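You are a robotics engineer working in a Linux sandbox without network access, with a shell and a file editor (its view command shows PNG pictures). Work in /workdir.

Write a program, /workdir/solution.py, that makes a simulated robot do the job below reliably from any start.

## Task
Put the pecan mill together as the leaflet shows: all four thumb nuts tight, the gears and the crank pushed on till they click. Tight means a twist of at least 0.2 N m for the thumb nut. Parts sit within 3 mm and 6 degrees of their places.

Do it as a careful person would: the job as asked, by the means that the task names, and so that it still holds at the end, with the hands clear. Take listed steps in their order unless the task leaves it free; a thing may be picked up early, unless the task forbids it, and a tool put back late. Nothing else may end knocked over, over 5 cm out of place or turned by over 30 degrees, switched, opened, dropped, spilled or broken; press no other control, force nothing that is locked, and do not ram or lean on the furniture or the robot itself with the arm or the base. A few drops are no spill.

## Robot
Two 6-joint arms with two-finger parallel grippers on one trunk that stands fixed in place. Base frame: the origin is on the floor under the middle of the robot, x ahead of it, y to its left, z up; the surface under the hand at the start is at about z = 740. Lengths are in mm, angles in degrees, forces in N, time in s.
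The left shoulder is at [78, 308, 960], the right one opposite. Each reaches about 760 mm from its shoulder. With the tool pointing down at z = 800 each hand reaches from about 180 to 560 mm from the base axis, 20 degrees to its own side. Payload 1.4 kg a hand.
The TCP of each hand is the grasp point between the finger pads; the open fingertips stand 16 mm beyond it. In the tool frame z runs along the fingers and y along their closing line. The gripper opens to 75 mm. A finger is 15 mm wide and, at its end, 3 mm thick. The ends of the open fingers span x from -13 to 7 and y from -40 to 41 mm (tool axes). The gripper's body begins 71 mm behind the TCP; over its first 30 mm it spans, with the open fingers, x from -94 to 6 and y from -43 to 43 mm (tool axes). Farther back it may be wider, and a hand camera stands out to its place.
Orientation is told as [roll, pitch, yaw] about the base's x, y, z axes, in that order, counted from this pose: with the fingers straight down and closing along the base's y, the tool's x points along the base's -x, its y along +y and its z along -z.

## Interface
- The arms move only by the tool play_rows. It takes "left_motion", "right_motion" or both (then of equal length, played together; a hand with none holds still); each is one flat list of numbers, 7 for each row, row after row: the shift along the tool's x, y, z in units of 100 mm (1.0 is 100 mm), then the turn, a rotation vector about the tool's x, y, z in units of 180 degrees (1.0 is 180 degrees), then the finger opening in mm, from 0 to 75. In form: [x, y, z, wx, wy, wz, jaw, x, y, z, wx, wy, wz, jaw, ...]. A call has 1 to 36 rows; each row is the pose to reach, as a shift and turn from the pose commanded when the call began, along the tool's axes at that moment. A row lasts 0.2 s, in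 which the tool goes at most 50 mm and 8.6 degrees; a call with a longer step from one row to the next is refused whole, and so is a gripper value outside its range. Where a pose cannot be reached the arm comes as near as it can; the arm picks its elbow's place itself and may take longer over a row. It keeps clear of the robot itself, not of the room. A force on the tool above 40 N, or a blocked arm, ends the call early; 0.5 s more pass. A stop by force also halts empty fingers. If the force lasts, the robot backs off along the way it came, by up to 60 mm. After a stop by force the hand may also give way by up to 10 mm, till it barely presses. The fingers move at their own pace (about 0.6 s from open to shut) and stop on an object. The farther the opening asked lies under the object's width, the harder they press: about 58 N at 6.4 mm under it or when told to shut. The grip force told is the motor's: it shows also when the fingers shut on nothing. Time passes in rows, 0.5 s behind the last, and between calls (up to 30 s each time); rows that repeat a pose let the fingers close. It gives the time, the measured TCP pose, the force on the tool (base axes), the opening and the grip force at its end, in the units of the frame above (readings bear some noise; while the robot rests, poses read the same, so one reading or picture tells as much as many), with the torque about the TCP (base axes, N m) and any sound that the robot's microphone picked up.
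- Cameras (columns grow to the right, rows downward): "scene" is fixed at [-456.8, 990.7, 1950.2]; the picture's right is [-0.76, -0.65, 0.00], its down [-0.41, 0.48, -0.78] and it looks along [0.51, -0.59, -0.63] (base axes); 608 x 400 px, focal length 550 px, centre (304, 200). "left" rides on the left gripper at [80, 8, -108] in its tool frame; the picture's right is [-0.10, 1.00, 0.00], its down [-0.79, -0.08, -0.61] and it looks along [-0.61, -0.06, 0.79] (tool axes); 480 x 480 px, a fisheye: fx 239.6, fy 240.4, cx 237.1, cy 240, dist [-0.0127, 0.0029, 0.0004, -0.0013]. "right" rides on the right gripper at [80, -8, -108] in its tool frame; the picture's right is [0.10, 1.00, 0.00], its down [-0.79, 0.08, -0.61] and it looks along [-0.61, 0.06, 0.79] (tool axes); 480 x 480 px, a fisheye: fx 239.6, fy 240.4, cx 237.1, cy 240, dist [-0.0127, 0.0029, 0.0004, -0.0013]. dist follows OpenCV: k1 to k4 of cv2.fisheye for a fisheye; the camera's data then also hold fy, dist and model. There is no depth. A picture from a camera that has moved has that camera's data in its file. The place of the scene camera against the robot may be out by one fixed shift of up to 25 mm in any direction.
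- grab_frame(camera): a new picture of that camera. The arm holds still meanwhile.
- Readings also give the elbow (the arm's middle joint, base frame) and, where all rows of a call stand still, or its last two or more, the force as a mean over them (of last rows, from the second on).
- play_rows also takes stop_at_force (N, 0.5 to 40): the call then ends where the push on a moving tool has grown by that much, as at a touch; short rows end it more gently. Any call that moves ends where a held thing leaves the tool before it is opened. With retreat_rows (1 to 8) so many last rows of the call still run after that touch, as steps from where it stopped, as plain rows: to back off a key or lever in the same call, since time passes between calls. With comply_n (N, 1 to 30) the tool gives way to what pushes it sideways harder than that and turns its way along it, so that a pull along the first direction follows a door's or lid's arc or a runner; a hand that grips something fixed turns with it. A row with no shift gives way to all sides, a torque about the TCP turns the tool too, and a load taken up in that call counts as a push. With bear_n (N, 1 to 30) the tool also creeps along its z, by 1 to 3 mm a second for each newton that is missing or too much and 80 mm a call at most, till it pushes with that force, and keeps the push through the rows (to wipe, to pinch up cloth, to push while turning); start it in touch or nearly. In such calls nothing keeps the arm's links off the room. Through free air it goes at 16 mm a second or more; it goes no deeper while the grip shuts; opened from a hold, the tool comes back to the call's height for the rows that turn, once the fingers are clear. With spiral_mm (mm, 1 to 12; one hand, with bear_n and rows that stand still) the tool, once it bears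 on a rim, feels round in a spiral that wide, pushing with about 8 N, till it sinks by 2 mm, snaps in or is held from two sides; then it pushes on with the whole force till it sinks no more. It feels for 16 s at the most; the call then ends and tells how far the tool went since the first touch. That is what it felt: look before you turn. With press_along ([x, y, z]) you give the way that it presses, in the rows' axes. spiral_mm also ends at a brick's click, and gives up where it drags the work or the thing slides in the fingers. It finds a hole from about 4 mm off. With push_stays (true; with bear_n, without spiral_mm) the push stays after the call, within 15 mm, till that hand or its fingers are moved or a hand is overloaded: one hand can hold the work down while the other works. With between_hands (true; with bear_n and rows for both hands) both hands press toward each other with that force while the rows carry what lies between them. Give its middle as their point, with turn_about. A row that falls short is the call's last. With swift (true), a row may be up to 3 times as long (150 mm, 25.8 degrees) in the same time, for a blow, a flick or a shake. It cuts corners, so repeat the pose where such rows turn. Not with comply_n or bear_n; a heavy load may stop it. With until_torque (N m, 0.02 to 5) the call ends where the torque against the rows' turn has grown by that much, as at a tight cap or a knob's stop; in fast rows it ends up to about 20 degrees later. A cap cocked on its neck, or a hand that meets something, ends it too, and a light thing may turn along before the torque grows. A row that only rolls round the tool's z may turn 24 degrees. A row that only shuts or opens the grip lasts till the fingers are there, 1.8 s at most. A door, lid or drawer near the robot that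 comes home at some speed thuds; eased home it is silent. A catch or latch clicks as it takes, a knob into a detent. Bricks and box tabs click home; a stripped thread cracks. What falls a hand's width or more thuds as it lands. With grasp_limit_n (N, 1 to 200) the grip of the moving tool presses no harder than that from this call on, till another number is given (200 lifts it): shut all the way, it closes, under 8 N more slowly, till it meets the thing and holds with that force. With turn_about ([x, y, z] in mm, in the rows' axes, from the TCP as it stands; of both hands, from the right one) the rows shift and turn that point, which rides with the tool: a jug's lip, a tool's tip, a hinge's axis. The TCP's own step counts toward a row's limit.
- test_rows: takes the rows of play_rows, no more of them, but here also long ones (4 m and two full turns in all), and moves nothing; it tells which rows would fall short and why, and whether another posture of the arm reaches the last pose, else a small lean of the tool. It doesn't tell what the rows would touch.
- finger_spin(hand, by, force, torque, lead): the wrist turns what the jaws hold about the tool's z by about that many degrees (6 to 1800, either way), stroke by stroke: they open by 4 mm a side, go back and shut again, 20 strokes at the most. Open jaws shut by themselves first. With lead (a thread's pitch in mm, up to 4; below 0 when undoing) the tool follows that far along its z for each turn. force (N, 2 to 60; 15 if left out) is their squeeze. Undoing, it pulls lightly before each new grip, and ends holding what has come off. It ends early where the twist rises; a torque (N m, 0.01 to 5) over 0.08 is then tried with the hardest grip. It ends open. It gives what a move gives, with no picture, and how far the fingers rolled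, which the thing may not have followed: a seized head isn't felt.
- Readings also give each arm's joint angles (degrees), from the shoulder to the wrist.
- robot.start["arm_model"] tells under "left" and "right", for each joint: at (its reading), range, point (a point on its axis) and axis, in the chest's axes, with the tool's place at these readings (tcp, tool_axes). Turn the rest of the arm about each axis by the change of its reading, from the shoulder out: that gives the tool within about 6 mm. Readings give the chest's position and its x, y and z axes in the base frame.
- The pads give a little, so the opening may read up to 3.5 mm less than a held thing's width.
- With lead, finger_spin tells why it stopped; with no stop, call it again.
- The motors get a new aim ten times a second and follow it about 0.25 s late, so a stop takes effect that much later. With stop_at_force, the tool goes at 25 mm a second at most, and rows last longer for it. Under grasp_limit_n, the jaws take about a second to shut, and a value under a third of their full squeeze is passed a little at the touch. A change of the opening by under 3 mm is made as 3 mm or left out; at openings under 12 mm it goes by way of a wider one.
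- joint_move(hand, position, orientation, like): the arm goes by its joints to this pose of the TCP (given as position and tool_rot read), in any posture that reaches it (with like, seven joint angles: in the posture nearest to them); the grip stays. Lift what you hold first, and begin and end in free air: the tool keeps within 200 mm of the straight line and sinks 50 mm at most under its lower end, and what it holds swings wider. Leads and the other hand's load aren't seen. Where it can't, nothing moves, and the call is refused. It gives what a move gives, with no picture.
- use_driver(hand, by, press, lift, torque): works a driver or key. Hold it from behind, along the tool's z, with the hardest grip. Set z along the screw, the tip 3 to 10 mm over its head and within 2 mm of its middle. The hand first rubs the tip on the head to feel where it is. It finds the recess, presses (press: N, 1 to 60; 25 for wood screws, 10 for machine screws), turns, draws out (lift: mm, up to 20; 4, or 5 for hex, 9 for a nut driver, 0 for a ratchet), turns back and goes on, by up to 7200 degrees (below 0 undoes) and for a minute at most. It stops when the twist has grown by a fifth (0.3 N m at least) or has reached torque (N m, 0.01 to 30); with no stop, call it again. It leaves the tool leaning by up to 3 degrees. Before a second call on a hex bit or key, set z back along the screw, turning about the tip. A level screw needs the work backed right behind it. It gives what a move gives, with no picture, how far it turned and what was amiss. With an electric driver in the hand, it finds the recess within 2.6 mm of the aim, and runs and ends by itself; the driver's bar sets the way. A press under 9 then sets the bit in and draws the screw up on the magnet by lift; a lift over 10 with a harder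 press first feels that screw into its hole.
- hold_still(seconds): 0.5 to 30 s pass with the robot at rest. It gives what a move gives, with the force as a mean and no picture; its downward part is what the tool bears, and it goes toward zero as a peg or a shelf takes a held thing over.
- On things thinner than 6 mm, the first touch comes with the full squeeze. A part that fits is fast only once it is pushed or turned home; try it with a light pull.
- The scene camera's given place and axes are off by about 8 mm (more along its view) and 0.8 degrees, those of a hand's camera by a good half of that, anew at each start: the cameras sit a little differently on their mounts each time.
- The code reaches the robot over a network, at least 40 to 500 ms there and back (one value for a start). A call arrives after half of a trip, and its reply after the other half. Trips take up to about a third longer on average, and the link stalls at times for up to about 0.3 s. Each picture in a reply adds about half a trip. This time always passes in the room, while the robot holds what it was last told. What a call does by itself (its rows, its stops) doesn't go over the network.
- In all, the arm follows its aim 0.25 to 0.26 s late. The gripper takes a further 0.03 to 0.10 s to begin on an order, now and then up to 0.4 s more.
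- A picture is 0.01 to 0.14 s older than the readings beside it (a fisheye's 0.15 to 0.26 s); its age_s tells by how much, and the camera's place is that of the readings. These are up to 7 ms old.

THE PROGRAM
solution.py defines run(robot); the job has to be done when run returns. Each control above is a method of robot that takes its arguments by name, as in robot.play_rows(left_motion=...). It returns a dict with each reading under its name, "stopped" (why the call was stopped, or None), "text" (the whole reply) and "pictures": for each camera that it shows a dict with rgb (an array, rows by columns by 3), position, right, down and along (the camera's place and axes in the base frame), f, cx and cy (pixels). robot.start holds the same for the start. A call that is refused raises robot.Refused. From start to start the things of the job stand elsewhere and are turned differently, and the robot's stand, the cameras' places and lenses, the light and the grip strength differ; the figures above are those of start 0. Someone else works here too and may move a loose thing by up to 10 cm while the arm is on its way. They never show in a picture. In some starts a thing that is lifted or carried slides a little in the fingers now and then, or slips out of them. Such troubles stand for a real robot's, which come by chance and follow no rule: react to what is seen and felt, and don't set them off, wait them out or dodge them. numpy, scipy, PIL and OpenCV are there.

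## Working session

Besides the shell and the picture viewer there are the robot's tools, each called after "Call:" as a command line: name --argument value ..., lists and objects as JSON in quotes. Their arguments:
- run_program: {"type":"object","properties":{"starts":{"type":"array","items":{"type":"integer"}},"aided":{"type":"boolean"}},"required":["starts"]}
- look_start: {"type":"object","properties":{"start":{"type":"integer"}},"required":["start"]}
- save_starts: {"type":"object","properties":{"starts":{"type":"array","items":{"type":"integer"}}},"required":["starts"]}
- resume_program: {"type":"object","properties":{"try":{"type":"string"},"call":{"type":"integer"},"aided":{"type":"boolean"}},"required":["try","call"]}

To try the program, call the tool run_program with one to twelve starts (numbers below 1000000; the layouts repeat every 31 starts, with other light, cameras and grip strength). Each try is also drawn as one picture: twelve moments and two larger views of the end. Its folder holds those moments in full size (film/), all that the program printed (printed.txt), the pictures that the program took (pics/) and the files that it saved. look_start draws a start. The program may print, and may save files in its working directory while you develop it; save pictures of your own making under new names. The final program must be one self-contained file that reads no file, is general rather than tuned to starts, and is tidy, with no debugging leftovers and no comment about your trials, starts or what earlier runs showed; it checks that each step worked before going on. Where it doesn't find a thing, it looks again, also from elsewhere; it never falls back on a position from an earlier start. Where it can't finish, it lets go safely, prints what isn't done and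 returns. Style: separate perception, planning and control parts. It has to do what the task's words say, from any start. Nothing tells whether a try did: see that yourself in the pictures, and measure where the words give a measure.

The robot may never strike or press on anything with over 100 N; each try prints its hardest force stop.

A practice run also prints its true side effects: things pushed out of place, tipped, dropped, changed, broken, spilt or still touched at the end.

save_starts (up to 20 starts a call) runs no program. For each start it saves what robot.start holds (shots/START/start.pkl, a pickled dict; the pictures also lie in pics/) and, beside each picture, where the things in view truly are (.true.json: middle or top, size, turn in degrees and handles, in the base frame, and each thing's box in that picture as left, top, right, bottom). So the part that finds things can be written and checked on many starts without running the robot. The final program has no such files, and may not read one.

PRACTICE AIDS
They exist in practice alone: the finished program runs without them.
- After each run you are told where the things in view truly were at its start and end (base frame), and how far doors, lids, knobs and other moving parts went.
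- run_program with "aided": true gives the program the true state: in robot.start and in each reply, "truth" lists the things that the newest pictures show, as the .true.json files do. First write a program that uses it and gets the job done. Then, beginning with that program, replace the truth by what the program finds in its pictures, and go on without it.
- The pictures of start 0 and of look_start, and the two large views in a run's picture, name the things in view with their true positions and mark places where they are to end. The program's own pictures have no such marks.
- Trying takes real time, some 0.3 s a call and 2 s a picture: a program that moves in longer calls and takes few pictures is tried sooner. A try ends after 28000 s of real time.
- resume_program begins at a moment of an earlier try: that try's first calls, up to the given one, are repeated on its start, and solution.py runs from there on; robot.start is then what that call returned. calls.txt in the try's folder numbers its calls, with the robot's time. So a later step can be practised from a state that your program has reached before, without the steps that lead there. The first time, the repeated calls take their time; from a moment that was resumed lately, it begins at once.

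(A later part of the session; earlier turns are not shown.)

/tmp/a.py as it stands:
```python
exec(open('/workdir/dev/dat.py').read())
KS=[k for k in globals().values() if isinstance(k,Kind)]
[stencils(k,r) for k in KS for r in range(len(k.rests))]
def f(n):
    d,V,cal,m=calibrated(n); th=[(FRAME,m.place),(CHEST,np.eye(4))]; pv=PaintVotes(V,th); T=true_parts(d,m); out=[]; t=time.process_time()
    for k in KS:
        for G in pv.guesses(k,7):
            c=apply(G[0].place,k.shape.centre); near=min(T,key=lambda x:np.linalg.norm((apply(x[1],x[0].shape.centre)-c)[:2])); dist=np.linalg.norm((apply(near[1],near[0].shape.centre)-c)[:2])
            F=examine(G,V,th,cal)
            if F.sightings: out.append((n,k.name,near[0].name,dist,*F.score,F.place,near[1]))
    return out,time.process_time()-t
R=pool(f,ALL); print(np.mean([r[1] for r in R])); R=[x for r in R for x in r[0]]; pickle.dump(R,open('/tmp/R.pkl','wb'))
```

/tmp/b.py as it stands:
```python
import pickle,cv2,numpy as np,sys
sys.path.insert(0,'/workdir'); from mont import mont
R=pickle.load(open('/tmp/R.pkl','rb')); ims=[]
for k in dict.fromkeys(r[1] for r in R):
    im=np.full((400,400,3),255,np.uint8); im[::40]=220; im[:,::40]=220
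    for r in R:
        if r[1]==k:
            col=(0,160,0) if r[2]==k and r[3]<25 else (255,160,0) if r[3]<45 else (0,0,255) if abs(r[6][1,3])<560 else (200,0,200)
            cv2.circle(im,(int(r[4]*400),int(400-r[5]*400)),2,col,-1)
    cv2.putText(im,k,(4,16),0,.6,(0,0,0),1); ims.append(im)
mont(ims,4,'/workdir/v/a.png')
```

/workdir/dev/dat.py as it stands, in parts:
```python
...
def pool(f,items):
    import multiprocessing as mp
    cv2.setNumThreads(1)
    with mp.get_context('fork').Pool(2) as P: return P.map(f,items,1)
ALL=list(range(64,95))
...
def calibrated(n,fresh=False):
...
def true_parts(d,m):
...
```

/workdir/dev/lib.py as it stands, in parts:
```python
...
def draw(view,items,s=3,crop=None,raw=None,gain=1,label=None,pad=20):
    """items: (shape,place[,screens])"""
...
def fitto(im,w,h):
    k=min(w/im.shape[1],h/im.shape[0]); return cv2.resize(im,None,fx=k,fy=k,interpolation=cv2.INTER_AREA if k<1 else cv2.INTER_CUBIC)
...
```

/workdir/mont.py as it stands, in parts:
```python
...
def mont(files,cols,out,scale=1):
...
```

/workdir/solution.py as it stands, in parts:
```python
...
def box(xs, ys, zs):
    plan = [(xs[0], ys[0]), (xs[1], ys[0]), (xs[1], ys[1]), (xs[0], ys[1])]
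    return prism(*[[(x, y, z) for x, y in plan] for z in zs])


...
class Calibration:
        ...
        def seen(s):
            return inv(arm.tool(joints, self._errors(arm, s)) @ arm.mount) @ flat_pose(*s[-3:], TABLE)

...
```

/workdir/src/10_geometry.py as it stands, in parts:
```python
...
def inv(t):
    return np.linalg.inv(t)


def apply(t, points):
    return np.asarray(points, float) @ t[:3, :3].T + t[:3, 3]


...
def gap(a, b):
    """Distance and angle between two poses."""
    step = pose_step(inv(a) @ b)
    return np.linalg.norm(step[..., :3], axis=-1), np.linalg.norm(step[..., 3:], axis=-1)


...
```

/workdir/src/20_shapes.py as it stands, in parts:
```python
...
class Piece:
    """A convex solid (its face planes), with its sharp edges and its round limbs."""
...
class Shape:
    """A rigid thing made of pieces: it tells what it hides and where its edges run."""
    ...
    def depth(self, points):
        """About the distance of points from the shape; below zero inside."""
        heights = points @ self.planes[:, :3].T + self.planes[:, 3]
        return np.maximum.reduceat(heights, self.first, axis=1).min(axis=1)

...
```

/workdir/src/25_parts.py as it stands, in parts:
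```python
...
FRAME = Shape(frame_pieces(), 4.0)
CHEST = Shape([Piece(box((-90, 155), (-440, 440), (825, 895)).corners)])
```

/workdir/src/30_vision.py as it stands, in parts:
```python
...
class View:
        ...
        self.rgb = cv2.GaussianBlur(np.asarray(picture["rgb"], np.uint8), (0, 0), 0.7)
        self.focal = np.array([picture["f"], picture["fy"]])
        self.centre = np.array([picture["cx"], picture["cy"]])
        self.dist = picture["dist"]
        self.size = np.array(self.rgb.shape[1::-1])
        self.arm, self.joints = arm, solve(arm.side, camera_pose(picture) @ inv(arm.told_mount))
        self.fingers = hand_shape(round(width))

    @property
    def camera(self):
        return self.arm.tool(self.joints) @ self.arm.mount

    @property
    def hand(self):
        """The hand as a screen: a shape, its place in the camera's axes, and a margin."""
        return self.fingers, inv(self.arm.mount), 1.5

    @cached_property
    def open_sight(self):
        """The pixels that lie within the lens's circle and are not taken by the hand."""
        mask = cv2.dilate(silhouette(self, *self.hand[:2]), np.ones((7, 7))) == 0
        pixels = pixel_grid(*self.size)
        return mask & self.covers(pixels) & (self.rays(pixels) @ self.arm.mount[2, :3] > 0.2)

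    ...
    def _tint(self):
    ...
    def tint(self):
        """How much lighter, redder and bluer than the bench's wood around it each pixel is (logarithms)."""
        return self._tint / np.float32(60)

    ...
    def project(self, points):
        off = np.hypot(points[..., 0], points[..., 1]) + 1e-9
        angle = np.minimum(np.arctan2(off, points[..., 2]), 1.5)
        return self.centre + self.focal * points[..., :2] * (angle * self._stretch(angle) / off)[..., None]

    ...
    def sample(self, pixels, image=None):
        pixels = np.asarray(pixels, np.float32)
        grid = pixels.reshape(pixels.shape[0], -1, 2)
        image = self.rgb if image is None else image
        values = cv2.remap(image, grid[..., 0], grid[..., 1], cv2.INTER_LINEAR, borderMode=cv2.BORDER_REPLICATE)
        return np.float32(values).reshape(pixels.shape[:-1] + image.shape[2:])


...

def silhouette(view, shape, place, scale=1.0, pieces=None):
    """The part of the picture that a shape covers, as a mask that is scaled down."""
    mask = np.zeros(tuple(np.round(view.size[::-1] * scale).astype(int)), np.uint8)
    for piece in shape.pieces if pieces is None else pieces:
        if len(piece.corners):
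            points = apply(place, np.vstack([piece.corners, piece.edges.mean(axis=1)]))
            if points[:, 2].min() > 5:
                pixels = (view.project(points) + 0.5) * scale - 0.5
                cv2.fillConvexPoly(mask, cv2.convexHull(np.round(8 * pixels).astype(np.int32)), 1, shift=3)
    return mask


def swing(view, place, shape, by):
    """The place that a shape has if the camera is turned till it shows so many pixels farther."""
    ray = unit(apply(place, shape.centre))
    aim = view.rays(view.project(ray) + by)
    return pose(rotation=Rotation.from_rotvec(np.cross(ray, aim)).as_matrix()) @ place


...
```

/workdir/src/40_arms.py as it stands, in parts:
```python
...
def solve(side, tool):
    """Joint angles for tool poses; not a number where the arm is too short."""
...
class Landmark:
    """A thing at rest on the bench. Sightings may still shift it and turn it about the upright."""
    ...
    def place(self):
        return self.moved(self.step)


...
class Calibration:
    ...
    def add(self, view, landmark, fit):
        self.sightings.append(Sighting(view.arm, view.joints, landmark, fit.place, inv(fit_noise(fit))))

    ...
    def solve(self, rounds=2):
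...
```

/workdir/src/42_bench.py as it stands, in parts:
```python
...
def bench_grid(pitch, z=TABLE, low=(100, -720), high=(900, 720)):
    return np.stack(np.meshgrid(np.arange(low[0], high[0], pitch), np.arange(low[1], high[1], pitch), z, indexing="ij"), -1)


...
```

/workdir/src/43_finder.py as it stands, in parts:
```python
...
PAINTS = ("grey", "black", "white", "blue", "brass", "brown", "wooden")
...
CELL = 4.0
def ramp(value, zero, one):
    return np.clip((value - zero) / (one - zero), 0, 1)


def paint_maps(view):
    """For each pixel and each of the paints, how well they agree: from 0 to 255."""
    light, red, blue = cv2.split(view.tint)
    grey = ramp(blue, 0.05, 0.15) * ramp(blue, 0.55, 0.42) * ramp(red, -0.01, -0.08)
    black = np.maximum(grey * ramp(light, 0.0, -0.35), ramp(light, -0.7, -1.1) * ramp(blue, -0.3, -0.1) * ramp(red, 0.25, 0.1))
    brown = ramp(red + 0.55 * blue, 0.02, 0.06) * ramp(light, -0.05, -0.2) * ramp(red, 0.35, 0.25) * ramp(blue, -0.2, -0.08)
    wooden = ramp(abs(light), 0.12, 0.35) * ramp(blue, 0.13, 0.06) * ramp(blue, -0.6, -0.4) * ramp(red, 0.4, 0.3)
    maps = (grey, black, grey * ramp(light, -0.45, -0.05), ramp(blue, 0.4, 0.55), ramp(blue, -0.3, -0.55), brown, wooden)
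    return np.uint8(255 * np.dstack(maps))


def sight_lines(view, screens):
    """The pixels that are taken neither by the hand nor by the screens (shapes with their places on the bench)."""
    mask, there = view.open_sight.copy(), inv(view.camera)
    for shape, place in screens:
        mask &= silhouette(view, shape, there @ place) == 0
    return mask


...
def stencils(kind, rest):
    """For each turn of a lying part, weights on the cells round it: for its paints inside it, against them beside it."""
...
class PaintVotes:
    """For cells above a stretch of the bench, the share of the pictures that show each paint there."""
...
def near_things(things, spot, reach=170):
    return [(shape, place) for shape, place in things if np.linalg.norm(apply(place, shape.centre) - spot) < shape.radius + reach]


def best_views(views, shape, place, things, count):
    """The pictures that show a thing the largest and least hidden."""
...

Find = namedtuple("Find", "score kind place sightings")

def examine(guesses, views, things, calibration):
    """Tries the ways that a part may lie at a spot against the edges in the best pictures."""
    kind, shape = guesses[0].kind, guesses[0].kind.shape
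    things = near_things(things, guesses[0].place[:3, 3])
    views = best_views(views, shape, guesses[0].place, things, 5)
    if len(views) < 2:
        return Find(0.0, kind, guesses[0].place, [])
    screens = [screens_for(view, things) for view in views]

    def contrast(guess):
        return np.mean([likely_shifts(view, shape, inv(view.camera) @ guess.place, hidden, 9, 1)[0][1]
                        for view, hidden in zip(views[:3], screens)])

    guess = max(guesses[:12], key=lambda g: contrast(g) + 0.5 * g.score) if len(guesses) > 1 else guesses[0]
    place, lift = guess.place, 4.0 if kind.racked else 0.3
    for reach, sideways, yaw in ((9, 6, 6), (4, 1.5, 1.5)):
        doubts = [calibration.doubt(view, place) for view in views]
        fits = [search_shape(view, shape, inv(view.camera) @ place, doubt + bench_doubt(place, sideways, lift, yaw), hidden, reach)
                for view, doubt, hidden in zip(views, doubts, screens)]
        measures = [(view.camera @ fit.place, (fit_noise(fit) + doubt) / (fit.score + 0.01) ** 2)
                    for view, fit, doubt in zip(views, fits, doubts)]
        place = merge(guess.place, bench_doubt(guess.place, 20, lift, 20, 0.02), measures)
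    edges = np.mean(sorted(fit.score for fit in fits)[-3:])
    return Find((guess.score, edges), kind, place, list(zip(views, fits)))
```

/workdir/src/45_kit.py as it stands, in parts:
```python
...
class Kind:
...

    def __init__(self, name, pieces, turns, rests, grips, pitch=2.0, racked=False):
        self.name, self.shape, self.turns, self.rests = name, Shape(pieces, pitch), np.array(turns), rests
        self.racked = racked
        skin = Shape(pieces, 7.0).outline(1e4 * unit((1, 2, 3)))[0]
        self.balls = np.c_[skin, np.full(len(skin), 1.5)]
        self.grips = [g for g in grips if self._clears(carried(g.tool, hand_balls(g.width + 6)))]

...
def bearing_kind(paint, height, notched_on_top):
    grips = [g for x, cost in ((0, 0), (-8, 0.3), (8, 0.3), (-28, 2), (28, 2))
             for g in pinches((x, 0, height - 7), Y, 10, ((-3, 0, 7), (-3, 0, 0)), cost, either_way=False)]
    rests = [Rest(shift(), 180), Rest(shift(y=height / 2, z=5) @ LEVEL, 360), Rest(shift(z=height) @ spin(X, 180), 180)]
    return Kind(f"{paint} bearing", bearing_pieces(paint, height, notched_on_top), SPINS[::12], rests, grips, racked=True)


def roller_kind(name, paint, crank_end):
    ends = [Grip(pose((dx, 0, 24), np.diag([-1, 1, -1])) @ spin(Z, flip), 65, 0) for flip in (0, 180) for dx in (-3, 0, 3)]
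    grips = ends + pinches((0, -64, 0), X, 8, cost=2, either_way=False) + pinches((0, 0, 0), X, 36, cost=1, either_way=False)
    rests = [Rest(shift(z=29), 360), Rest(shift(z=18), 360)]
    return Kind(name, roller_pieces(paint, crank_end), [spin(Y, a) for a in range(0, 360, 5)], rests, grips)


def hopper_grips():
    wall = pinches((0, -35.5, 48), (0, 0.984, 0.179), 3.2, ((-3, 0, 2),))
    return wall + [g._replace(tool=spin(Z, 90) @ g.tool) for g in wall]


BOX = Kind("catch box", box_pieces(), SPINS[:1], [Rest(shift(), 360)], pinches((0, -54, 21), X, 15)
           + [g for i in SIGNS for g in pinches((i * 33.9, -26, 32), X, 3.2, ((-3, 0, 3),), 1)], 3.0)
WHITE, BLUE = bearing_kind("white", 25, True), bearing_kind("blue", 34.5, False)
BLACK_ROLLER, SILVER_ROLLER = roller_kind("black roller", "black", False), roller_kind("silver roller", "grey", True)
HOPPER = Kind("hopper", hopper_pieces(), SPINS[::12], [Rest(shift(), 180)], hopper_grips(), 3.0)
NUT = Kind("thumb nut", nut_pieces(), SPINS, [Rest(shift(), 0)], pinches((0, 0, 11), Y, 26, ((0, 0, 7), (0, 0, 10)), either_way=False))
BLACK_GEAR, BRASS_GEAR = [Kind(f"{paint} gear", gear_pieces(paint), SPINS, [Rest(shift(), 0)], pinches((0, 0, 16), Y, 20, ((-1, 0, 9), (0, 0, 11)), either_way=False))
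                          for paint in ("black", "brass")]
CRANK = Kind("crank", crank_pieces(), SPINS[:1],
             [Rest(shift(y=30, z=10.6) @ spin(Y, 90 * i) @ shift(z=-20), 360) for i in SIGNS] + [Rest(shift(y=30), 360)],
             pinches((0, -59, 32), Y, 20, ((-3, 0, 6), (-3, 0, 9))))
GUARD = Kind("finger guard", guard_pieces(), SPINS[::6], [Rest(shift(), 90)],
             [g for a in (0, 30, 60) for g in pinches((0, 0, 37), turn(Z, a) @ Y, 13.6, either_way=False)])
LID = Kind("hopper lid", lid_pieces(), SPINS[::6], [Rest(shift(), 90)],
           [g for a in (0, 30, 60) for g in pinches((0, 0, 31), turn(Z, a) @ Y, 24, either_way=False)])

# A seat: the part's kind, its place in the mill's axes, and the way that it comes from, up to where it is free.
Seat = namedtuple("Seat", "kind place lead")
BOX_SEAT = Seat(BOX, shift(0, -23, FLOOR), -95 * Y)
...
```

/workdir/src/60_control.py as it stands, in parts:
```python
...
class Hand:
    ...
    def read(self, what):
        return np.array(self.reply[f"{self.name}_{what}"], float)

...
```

View /workdir/v/a.png

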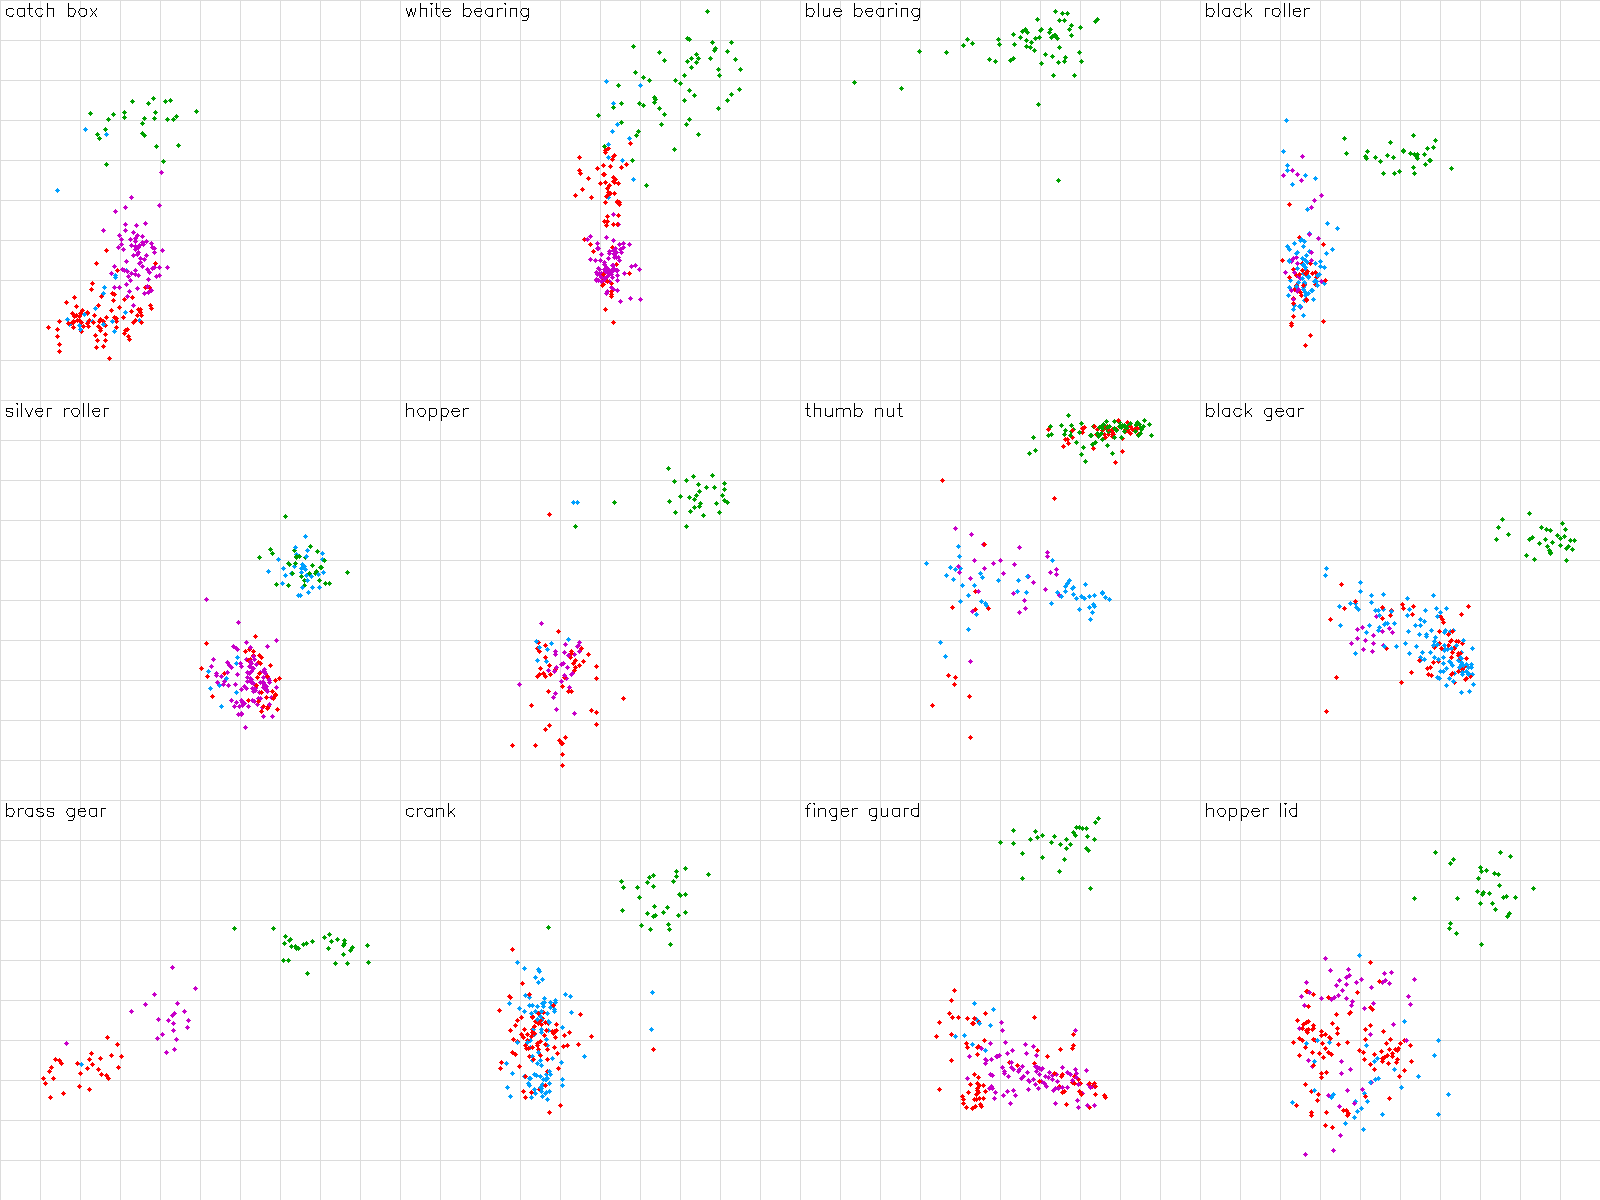

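```bash
cd /workdir; python3 - <<'E'
s=open('src/43_finder.py').read()
s=s.replace('''def paint_maps(view):
    """For each pixel and each of the paints, how well they agree: from 0 to 255."""
    light, red, blue = cv2.split(view.tint)''','''def paint_maps(view, window=np.s_[:, :]):
    """For each pixel and each of the paints, how well they agree: from 0 to 255."""
    light, red, blue = cv2.split(view.tint(window))''')
s=s.replace('''Find = namedtuple''','''def paint_match(view, shape, place, screens):
    """By how much more a shape's paints show within its outline than round it."""
    whole = silhouette(view, shape, place)
    window = cv2.dilate(whole, np.ones((13, 13)))
    x, y, w, h = cv2.boundingRect(window)
    crop, sight = np.s_[y:y + h, x:x + w], view.open_sight.copy()
    for screen, at, _ in screens[1:]:
        sight &= (silhouette(view, screen, at) == 0) | (at[2, 3] > place[2, 3])
    around = (window > cv2.dilate(whole, np.ones((5, 5))))[crop] & sight[crop]
    if not around.any():
        return 0.0
    maps, matches = paint_maps(view, crop) / 255, []
    for paint in {p.paint for p in shape.pieces} - {None}:
        within = (silhouette(view, shape, place, [p for p in shape.pieces if p.paint == paint]) & sight)[crop] > 0
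        if within.any():
            shown = maps[..., PAINTS.index(paint)]
            matches.append(shown[within].mean() - shown[around].mean())
    return np.mean(matches or [0.0])


Find = namedtuple''')
s=s.replace('''    edges = np.mean(sorted(fit.score for fit in fits)[-3:])
    return Find((guess.score, edges), kind, place, list(zip(views, fits)))''','''    best = sorted(zip(views, fits, screens), key=lambda seen: -seen[1].score)[:3]
    edges = np.mean([fit.score for _, fit, _ in best])
    paints = np.mean([paint_match(view, shape, fit.place, hidden) for view, fit, hidden in best])
    return Find((paints, edges), kind, place, list(zip(views, fits)))''')
open('src/43_finder.py','w').write(s)
s=open('src/30_vision.py').read()
s=s.replace('''    @property
    def tint(self):''','''    def tint(self, window):''').replace("return self._tint / np.float32(60)","return self._tint[window] / np.float32(60)")
a=s.index('def silhouette'); b=s.index('def swing')
s=s[:a]+'''def silhouette(view, shape, place, pieces=None):
    """The part of the picture that a shape, or some pieces of it, cover."""
    mask = np.zeros(tuple(view.size[::-1]), np.uint8)
    for piece in shape.pieces if pieces is None else pieces:
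        if len(piece.corners):
            points = apply(place, np.vstack([piece.corners, piece.edges.mean(axis=1)]))
            if points[:, 2].min() > 5:
                cv2.fillConvexPoly(mask, cv2.convexHull(np.round(8 * view.project(points)).astype(np.int32)), 1, shift=3)
    return mask


'''+s[b:]
open('src/30_vision.py','w').write(s)
s=open('src/25_parts.py').read()
s=s.replace("CHEST = Shape([Piece(box((-90, 155), (-440, 440), (825, 895)).corners)])","CHEST = Shape([Piece(box((60, 155), (y, y + 110), (825, 895)).corners) for y in range(-440, 440, 110)])")
open('src/25_parts.py','w').write(s)
E
sed -i 's/pv.guesses(k,7)/pv.guesses(k,9 if k in (WHITE,BOX) else 7 if k is NUT else 3)/' /tmp/a.py; time python3 /tmp/a.py;  python3 /tmp/b.py
```

```text
15.617993945903224
real	4m45.853s
user	9m11.835s
sys	0m0.904s
```

View /workdir/v/a.png

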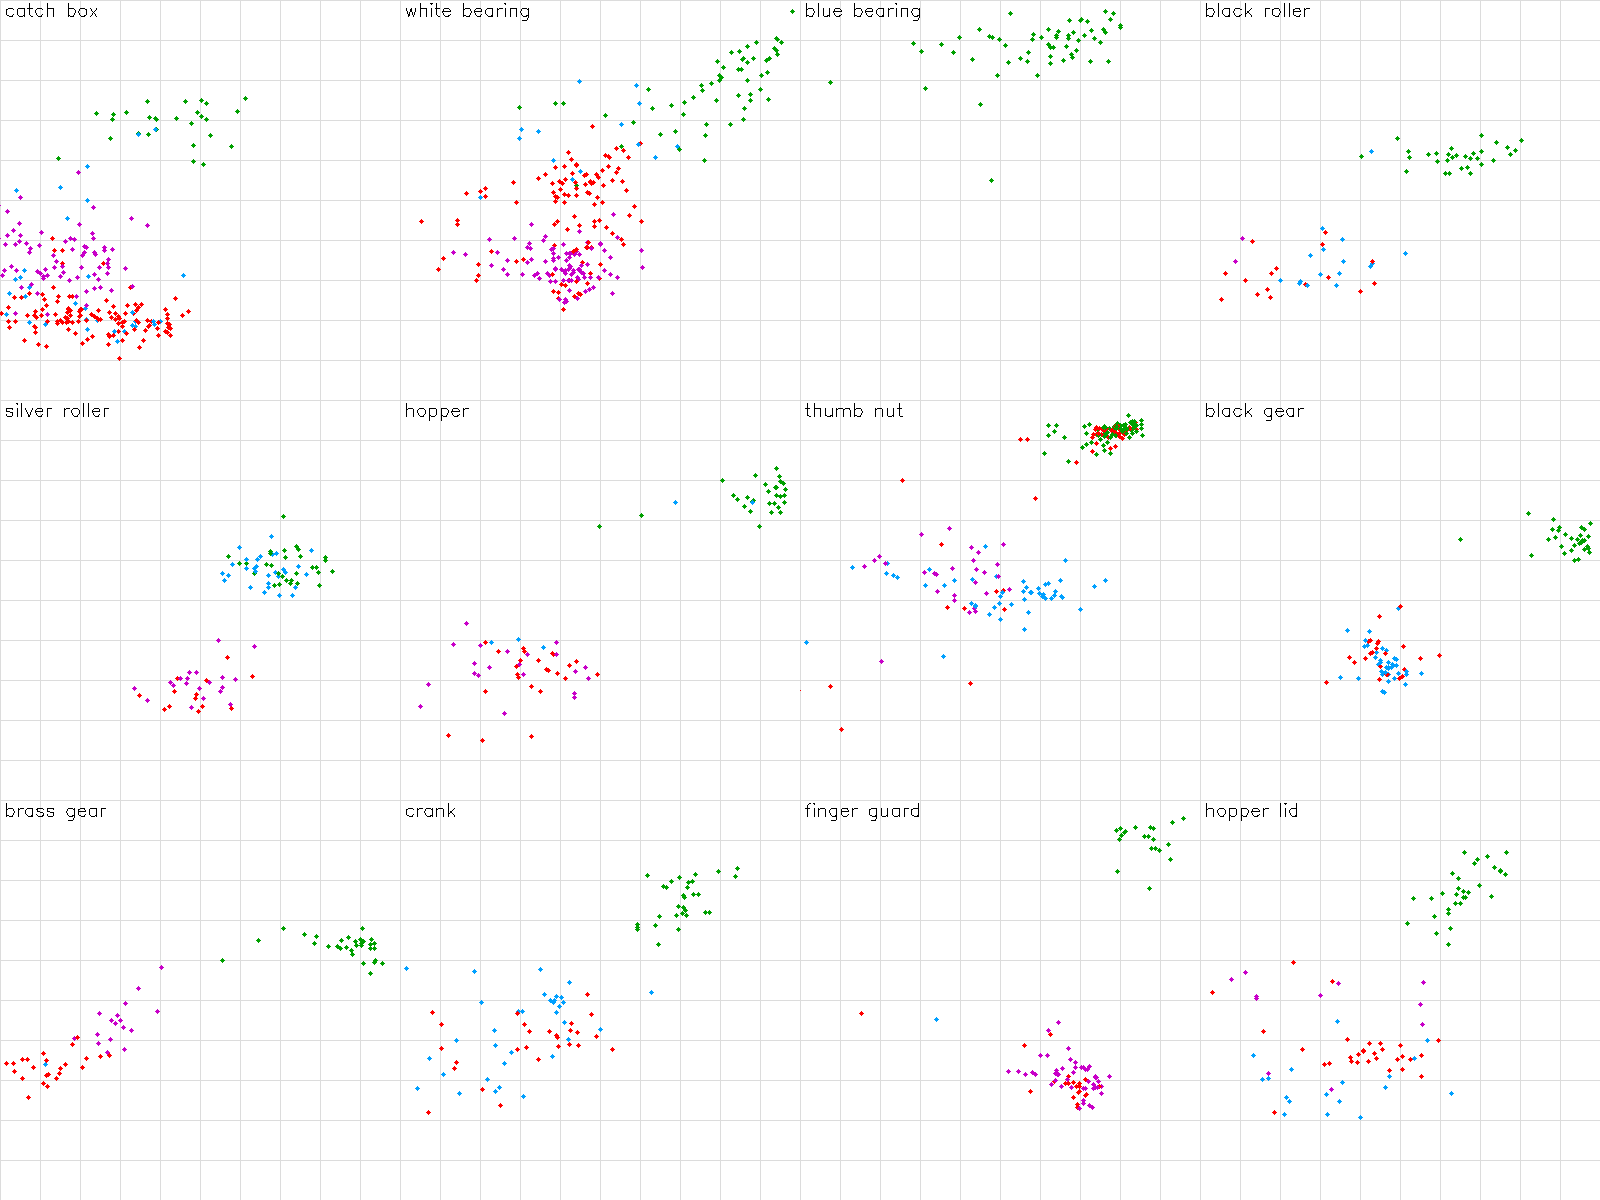

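```bash
cd /workdir; python3 - <<'E'
s=open('src/43_finder.py').read()
s=s.replace("return Find((paints, edges), kind,","return Find((edges + 0.3 * paints) / kind.pass_mark, kind,")
s+='''

def overlaps(kind, place, things):
    core = apply(place, kind.shape.centre + 0.7 * (kind.balls[:, :3] - kind.shape.centre))
    return any(np.mean(shape.depth(apply(inv(at), core)) < 7) > 0.3 for shape, at in near_things(things, place[:3, 3], 60))


def find_parts(kind, count, votes, views, things, calibration):
    """Up to so many parts of a kind, apart from the things that are known."""
    finds = []
    for guesses in votes.guesses(kind, 8 + 4 * count):
        taken = things + [(kind.shape, find.place) for find in finds if find.score > 1.08]
        if len(taken) == len(things) + count:
            break
        if not overlaps(kind, guesses[0].place, taken):
            finds.append(examine(guesses, views, taken, calibration))
    chosen = []
    for find in sorted(finds, key=lambda find: -find.score):
        if find.score > 1 and not overlaps(kind, find.place, things + [(kind.shape, other.place) for other in chosen]):
            chosen.append(find)
    return chosen[:count]


def bare_share(views, screens):
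    """For each cell of the bench, the share of the pictures that show nothing but wood there."""
    grid = bench_grid(CELL)[:, :, 0]
    votes, seen = 0.0, 0.02
    for view in views:
        light, red, blue = cv2.split(view.tint(np.s_[:, :]))
        rough = cv2.morphologyEx(light, cv2.MORPH_GRADIENT, np.ones((3, 3)))
        bare = ramp(rough, 0.22, 0.12) * ramp(abs(blue + 0.05), 0.2, 0.13) * ramp(abs(red + 0.5 * blue), 0.07, 0.04)
        points = apply(inv(view.camera), grid)
        pixels = view.project(points)
        weight = view.sample(pixels, np.uint8(sight_lines(view, screens))) * np.minimum(1, 330 / np.linalg.norm(points, axis=-1)) ** 4
        votes, seen = votes + weight * view.sample(pixels, cv2.erode(bare, np.ones((3, 3)))), seen + weight
    return votes / seen
'''
open('src/43_finder.py','w').write(s)
s=open('src/45_kit.py').read()
s=s.replace("pitch=2.0, racked=False):","pass_mark, pitch=2.0, racked=False):").replace("self.racked = racked","self.pass_mark, self.racked = pass_mark, racked")
s=s.replace("rests, grips, racked=True)","rests, grips, 0.76, racked=True)").replace("range(0, 360, 5)], rests, grips)","range(0, 360, 5)], rests, grips, 0.63)")
s=s.replace("((-3, 0, 3),), 1)], 3.0)","((-3, 0, 3),), 1)], 0.64, 3.0)").replace("hopper_grips(), 3.0)","hopper_grips(), 0.7, 3.0)")
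s=s.replace("(0, 0, 10)), either_way=False))","(0, 0, 10)), either_way=False), 0.97)").replace("(0, 0, 11)), either_way=False))","(0, 0, 11)), either_way=False), 0.72)")
s=s.replace("(-3, 0, 9))))","(-3, 0, 9))), 0.76)").replace("13.6, either_way=False)])","13.6, either_way=False)], 0.75)").replace("24, either_way=False)])","24, either_way=False)], 0.77)")
s=s.replace("\n# A seat:",'''KIT = {BLUE: 2, BRASS_GEAR: 1, BLACK_GEAR: 1, HOPPER: 1, LID: 1, BLACK_ROLLER: 1, SILVER_ROLLER: 1, CRANK: 1, GUARD: 1, NUT: 4,
       BOX: 1, WHITE: 2}  # the easiest to tell first

# A seat:''')
open('src/45_kit.py','w').write(s)
E
cat > dev/inv.py <<'E'
exec(open('/workdir/dev/dat.py').read())
[stencils(k,r) for k in KIT for r in range(len(k.rests))]
def f(n):
    d,V,cal,m=calibrated(n); t=time.process_time(); th=[(FRAME,m.place),(CHEST,np.eye(4))]; pv=PaintVotes(V,th); P=[]; out=f'{n}'
    for k,c in KIT.items():
        F=find_parts(k,c,pv,V,th,cal)
        if len(F)<c: out+=f' MISSING {k.name} {c-len(F)}'
        for x in F:
            L=Landmark(x.place,4 if k.racked else .3); P.append((k,L,x.score)); th.append((k.shape,x.place))
            for v,ft in x.sightings:
                if ft.score>.45: cal.add(v,L,ft)
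    cal.solve(3); T=true_parts(d,m); E=[]
    for k,Q in T:
        c=[(np.linalg.norm((apply(L.place,k.shape.centre)-apply(Q,k.shape.centre))[:2]),L,s) for kk,L,s in P if kk is k]
        if not c: continue
        dd,L,s=min(c,key=lambda x:x[0]); ang=min(gap(L.place@tn,Q)[1] for tn in k.turns); dz=(apply(L.place,k.shape.centre)-apply(Q,k.shape.centre))[2]; E.append(dd)
        if dd>12 or (ang>10 and k is not CRANK) or abs(dz)>2.5 or s<1.03: out+=f' | {k.name} d{dd:.0f} a{ang:.0f} z{dz:.1f} s{s:.2f} at {Q[:2,3].round()}'
    B=bare_share(V,th[:2]); im=cv2.cvtColor(np.uint8(255*B)[::-1,::-1],cv2.COLOR_GRAY2BGR)
    for k,L,s in P+[(FRAME,m,1)]:
        p=apply(L.place,getattr(k,'shape',k).corners); cv2.polylines(im,[cv2.convexHull(np.int32(np.c_[(720-p[:,1])/4-1,(900-p[:,0])/4-1]))],1,(0,0,255))
    cv2.putText(im,str(n),(4,190),0,.5,(0,255,0),1)
    pickle.dump(([(a.mount,a.errors) for a in cal.arms],m.place,[(k.name,L.place,s) for k,L,s in P],B),open(f'/workdir/data/inv{n}.pkl','wb'))
    return out+f' med {np.median(E):.1f} t {time.process_time()-t:.0f}',im
R=pool(f,[int(a) for a in sys.argv[1:]] or ALL); print('\n'.join(r[0] for r in R)); mont([r[1] for r in R],5,'/workdir/v/a.jpg')
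E
time python3 dev/inv.py
```

```text
64 | white bearing d8 a180 z-0.2 s1.39 at [172. 321.] | white bearing d7 a180 z-2.1 s1.66 at [206. 467.] | black roller d5 a0 z-10.9 s1.41 at [565. 301.] | silver roller d31 a180 z-0.1 s1.35 at [530. 242.] med 5.0 t 12
65 | white bearing d4 a180 z-2.0 s1.49 at [229. 219.] | white bearing d3 a180 z-0.2 s1.45 at [313. 124.] med 3.5 t 12
66 | white bearing d2 a180 z-2.5 s1.50 at [473. 170.] | white bearing d2 a180 z-0.3 s1.48 at [365.   7.] | blue bearing d5 a1 z-3.0 s1.46 at [390. 391.] | black roller d3 a1 z-11.0 s1.19 at [661. 277.] | silver roller d31 a179 z-0.1 s1.33 at [642. 211.] med 1.8 t 13
67 MISSING white bearing 1 | white bearing d4 a180 z-13.1 s1.14 at [293. 406.] | white bearing d404 a180 z-7.1 s1.14 at [693. 371.] | blue bearing d5 a1 z-2.7 s1.29 at [396. 531.] med 4.7 t 15
68 | white bearing d1 a180 z-1.1 s1.10 at [719. 341.] | white bearing d2 a180 z-1.0 s1.46 at [403.  67.] | silver roller d14 a1 z-10.7 s1.35 at [763. 181.] med 3.1 t 13
69 | white bearing d6 a180 z-4.2 s1.46 at [337. 419.] | blue bearing d6 a0 z-3.5 s1.44 at [419. 511.] | white bearing d1 a180 z-0.7 s1.43 at [306. 100.] | black roller d5 a0 z-11.0 s1.39 at [724. 296.] | silver roller d4 a0 z-10.9 s1.47 at [688. 239.] med 2.9 t 12
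70 | white bearing d5 a180 z0.9 s1.16 at [632. 455.] | white bearing d2 a180 z-1.8 s1.30 at [483. 418.] | silver roller d4 a1 z-10.8 s1.32 at [716. 299.] med 2.6 t 10
71 | white bearing d3 a180 z1.0 s1.33 at [534. 164.] | blue bearing d3 a0 z-3.2 s1.32 at [547. 449.] | white bearing d3 a180 z0.1 s1.52 at [401.  83.] | blue bearing d4 a0 z-3.4 s1.35 at [461. 471.] | black roller d3 a0 z-10.9 s1.26 at [695. 296.] med 3.2 t 11
72 | white bearing d5 a180 z-1.5 s1.09 at [544. 454.] | white bearing d6 a180 z-3.3 s1.35 at [266. 452.] | blue bearing d4 a1 z-2.5 s1.34 at [530. 600.] med 4.0 t 14
73 | white bearing d3 a180 z-0.1 s1.51 at [397. -37.] | white bearing d2 a180 z-0.3 s1.52 at [391.  65.] | blue bearing d4 a0 z-2.7 s1.56 at [406. 341.] | black roller d2 a2 z-10.8 s1.37 at [617. 227.] med 3.4 t 13
74 | white bearing d5 a180 z-4.1 s1.27 at [445. 570.] | white bearing d279 a180 z-4.1 s1.27 at [705. 485.] | blue bearing d5 a0 z-3.3 s1.46 at [317. 380.] | black roller d6 a1 z-10.8 s1.27 at [646. 384.] med 3.3 t 16
75 MISSING thumb nut 2 | white bearing d7 a180 z-1.4 s1.14 at [441. 541.] | white bearing d5 a180 z-3.7 s1.05 at [428. 406.] | black roller d1 a0 z-11.0 s1.30 at [720. 297.] | thumb nut d272 a7 z-0.1 s1.17 at [621.  89.] med 3.5 t 16
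76 | white bearing d4 a180 z-1.5 s1.30 at [282. 386.] | white bearing d3 a180 z-1.7 s1.14 at [585.  -2.] med 3.2 t 16
77 MISSING thumb nut 1 MISSING catch box 1 | white bearing d3 a180 z-0.1 s1.16 at [657. 392.] | white bearing d3 a180 z-2.1 s1.36 at [419. 426.] | thumb nut d62 a4 z-0.0 s1.12 at [674.   2.] med 3.6 t 18
78 MISSING blue bearing 1 | white bearing d1 a180 z-3.9 s1.44 at [483. 264.] | blue bearing d1 a0 z-5.0 s1.07 at [584. 452.] | white bearing d1 a180 z-5.7 s1.09 at [377. 218.] | blue bearing d34 a9 z-5.0 s1.07 at [588. 419.] | black roller d2 a0 z-10.8 s1.23 at [684. 322.] | silver roller d10 a0 z-10.9 s1.30 at [708. 259.] med 2.1 t 13
79 | white bearing d2 a180 z-1.6 s1.14 at [455. 576.] | white bearing d4 a180 z-0.4 s1.21 at [594. 493.] | blue bearing d3 a0 z-3.6 s1.50 at [272. 304.] med 3.9 t 13
80 | white bearing d4 a180 z-1.5 s1.41 at [210. 381.] | white bearing d2 a180 z-3.4 s1.21 at [274. 536.] | silver roller d0 a1 z-10.8 s1.20 at [545. 346.] med 5.0 t 12
81 MISSING blue bearing 1 | white bearing d5 a180 z-0.7 s1.17 at [622. 460.] | blue bearing d2 a1 z-2.6 s1.42 at [498. 558.] | white bearing d3 a180 z-1.5 s1.56 at [352. 117.] | blue bearing d280 a7 z-2.6 s1.42 at [746. 432.] | black roller d4 a0 z-11.0 s1.27 at [713. 306.] med 4.6 t 10
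82 | white bearing d2 a180 z-1.3 s1.37 at [293.  39.] | white bearing d4 a180 z-2.8 s1.56 at [373. 222.] | blue bearing d5 a0 z-3.0 s1.45 at [395. 412.] | silver roller d30 a180 z-0.1 s1.18 at [636. 196.] med 3.7 t 11
83 | white bearing d1 a180 z-2.4 s1.29 at [430. 278.] | white bearing d4 a180 z-3.6 s1.43 at [452. 521.] med 4.5 t 10
84 MISSING thumb nut 1 MISSING white bearing 1 | white bearing d220 a180 z-1.0 s1.01 at [513. 605.] | white bearing d2 a180 z-1.0 s1.01 at [412. 412.] | blue bearing d2 a1 z-3.0 s1.34 at [399. 508.] med 4.4 t 13
85 | white bearing d8 a180 z-0.8 s1.55 at [326. 454.] | white bearing d4 a180 z-1.8 s1.35 at [614. 320.] | blue bearing d4 a1 z-2.8 s1.41 at [494. 263.] med 4.7 t 10
86 | white bearing d3 a180 z-0.8 s1.47 at [518. 262.] | white bearing d2 a180 z-2.9 s1.39 at [380. 311.] med 1.5 t 9
87 | white bearing d4 a180 z-0.2 s1.35 at [282.  34.] | blue bearing d4 a0 z-3.5 s1.26 at [297. 300.] | black roller d2 a1 z-10.9 s1.15 at [597. 297.] med 3.2 t 10
88 | white bearing d2 a180 z-1.2 s1.38 at [509. 251.] | white bearing d4 a180 z-3.4 s1.33 at [336. 381.] | blue bearing d1 a1 z-3.1 s1.43 at [787. 322.] | black roller d21 a180 z-10.8 s1.28 at [633. 298.] med 3.8 t 13
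89 | white bearing d4 a180 z-0.3 s1.32 at [223.  50.] | white bearing d6 a180 z-1.4 s1.53 at [256. 427.] | blue bearing d5 a0 z-3.6 s1.27 at [607.  30.] | black roller d2 a3 z-10.8 s1.25 at [552. 295.] med 4.8 t 11
90 | white bearing d3 a180 z-3.4 s1.48 at [462. 317.] | white bearing d6 a180 z-0.1 s1.26 at [278. 265.] med 4.6 t 9
91 | white bearing d5 a180 z-0.8 s1.13 at [269. 507.] | white bearing d5 a180 z-3.2 s1.22 at [340. 389.] | black roller d1 a1 z-11.0 s1.24 at [624. 351.] | silver roller d29 a180 z-0.1 s1.23 at [618. 283.] med 3.4 t 11
92 | white bearing d3 a180 z-2.4 s1.38 at [311.  97.] | blue bearing d2 a1 z-3.2 s1.40 at [440. 360.] | white bearing d4 a180 z-0.6 s1.26 at [376. 510.] med 3.8 t 9
93 | white bearing d4 a180 z-2.2 s1.43 at [264. 262.] | white bearing d3 a180 z-2.7 s1.42 at [439. 434.] med 3.8 t 11
94 | white bearing d4 a180 z-4.1 s1.30 at [392. 406.] | blue bearing d4 a180 z-3.0 s1.37 at [477. 400.] | white bearing d1 a180 z0.0 s1.47 at [447.  -3.] | black roller d6 a0 z-10.9 s1.26 at [711. 278.] med 2.1 t 9
real	3m15.925s
user	6m20.699s
sys	0m1.163s
```

View /workdir/v/a.jpg

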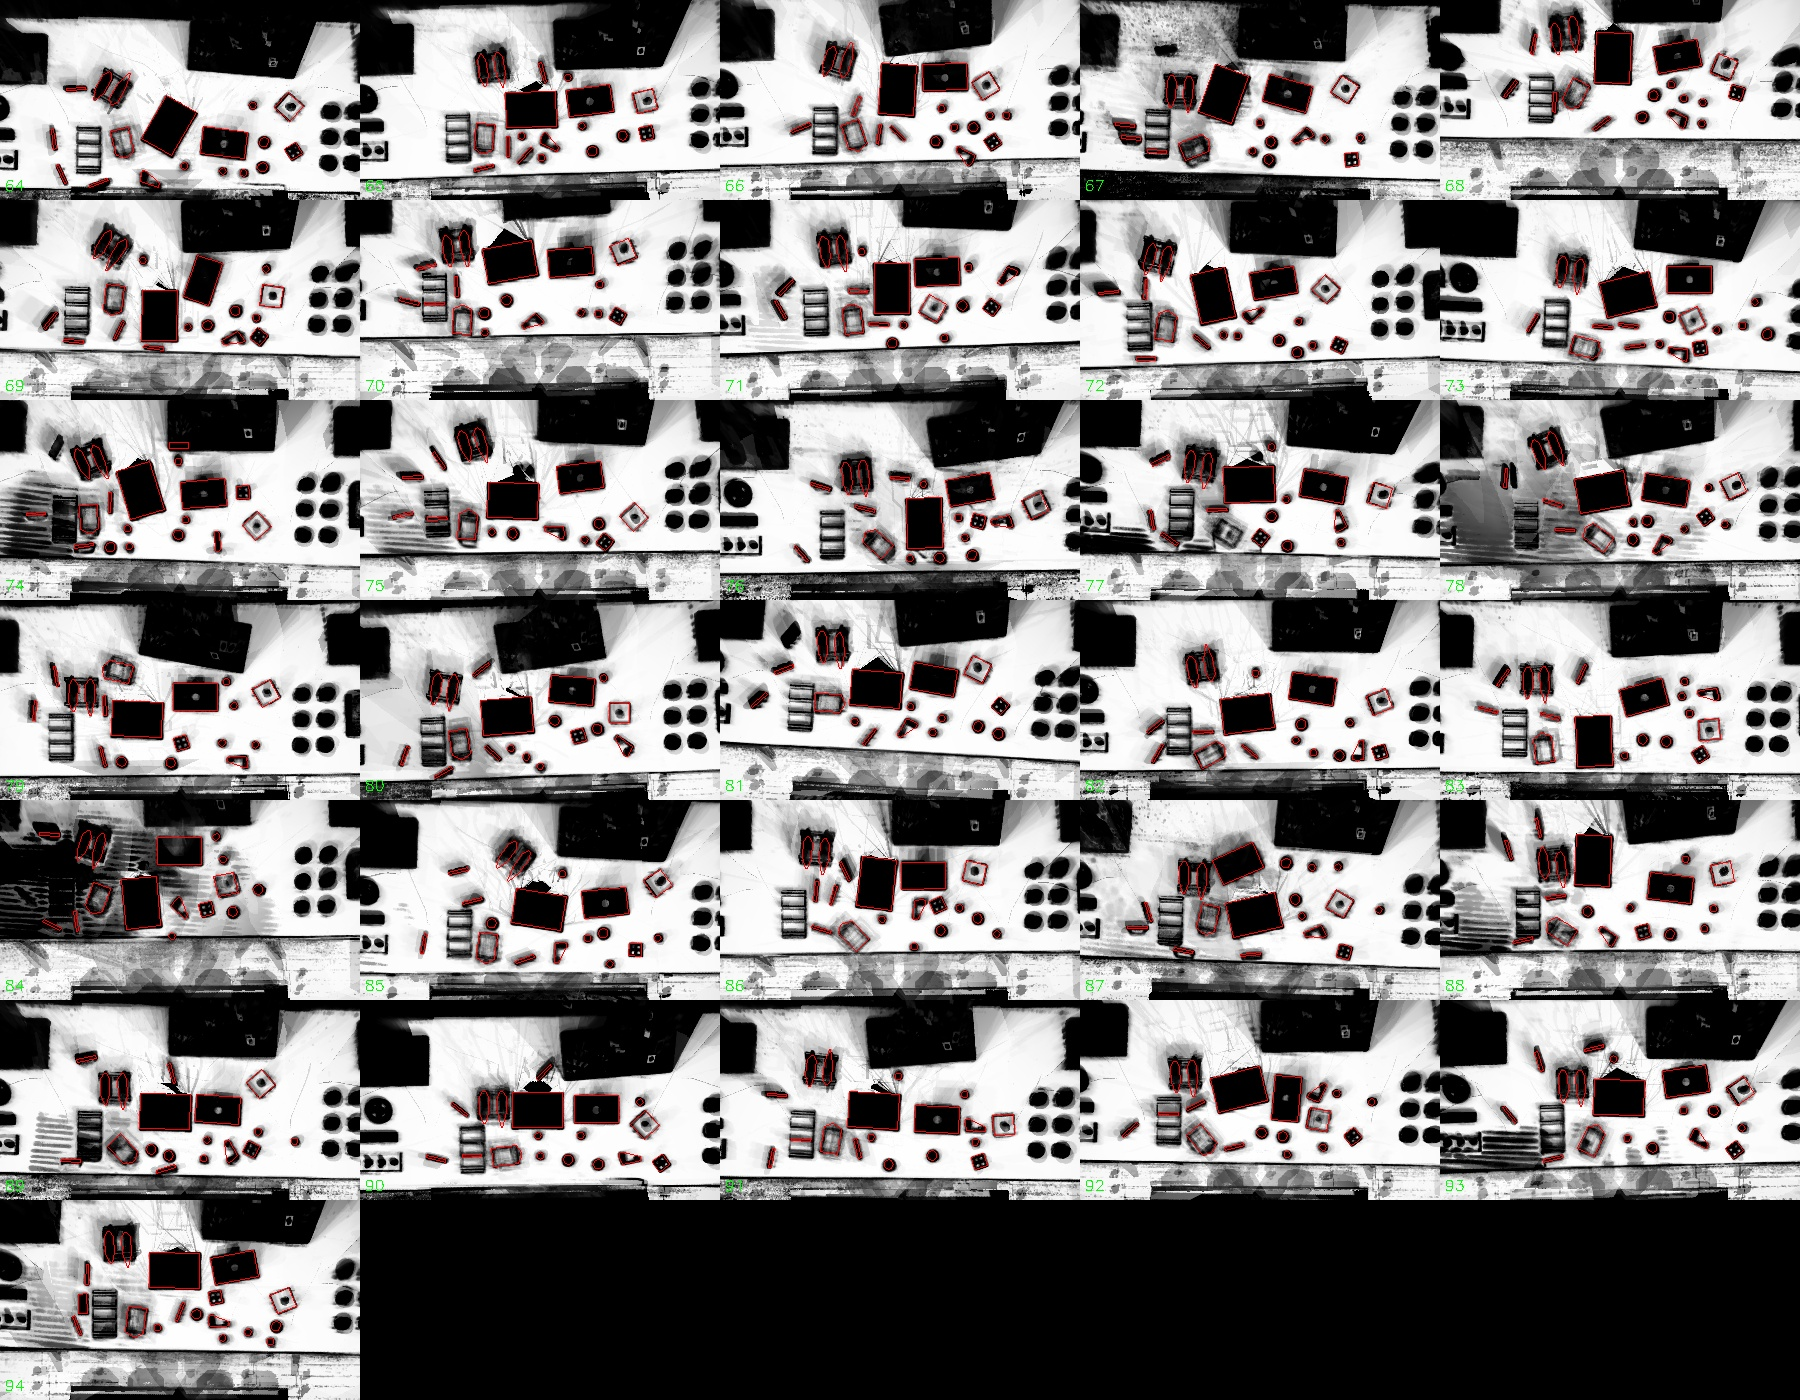

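```bash
cd /workdir; cat > dev/showp.py <<'E'
exec(open('/workdir/dev/dat.py').read())
ims=[]
for a in sys.argv[1:]:
    n,name,j=a.split(','); d,V,cal,m=calibrated(int(n)); k,P=[x for x in true_parts(d,m) if name in x[0].name][int(j)]
    vs=best_views(V,k.shape,P,[(FRAME,m.place),(CHEST,np.eye(4))],5); row=[fitto(draw(v,[(k.shape,inv(v.camera)@P)],4,'auto',label=a,pad=22),300,240) for v in vs]
    ims+=row+[np.zeros((9,9,3),np.uint8)]*(5-len(row))
mont(ims,5,'/workdir/v/a.jpg')
E
python3 dev/showp.py 78,blue,1 77,box,0 67,white,0 67,white,1 84,white,0 81,blue,1 74,white,1
```

```text
(no output)
```

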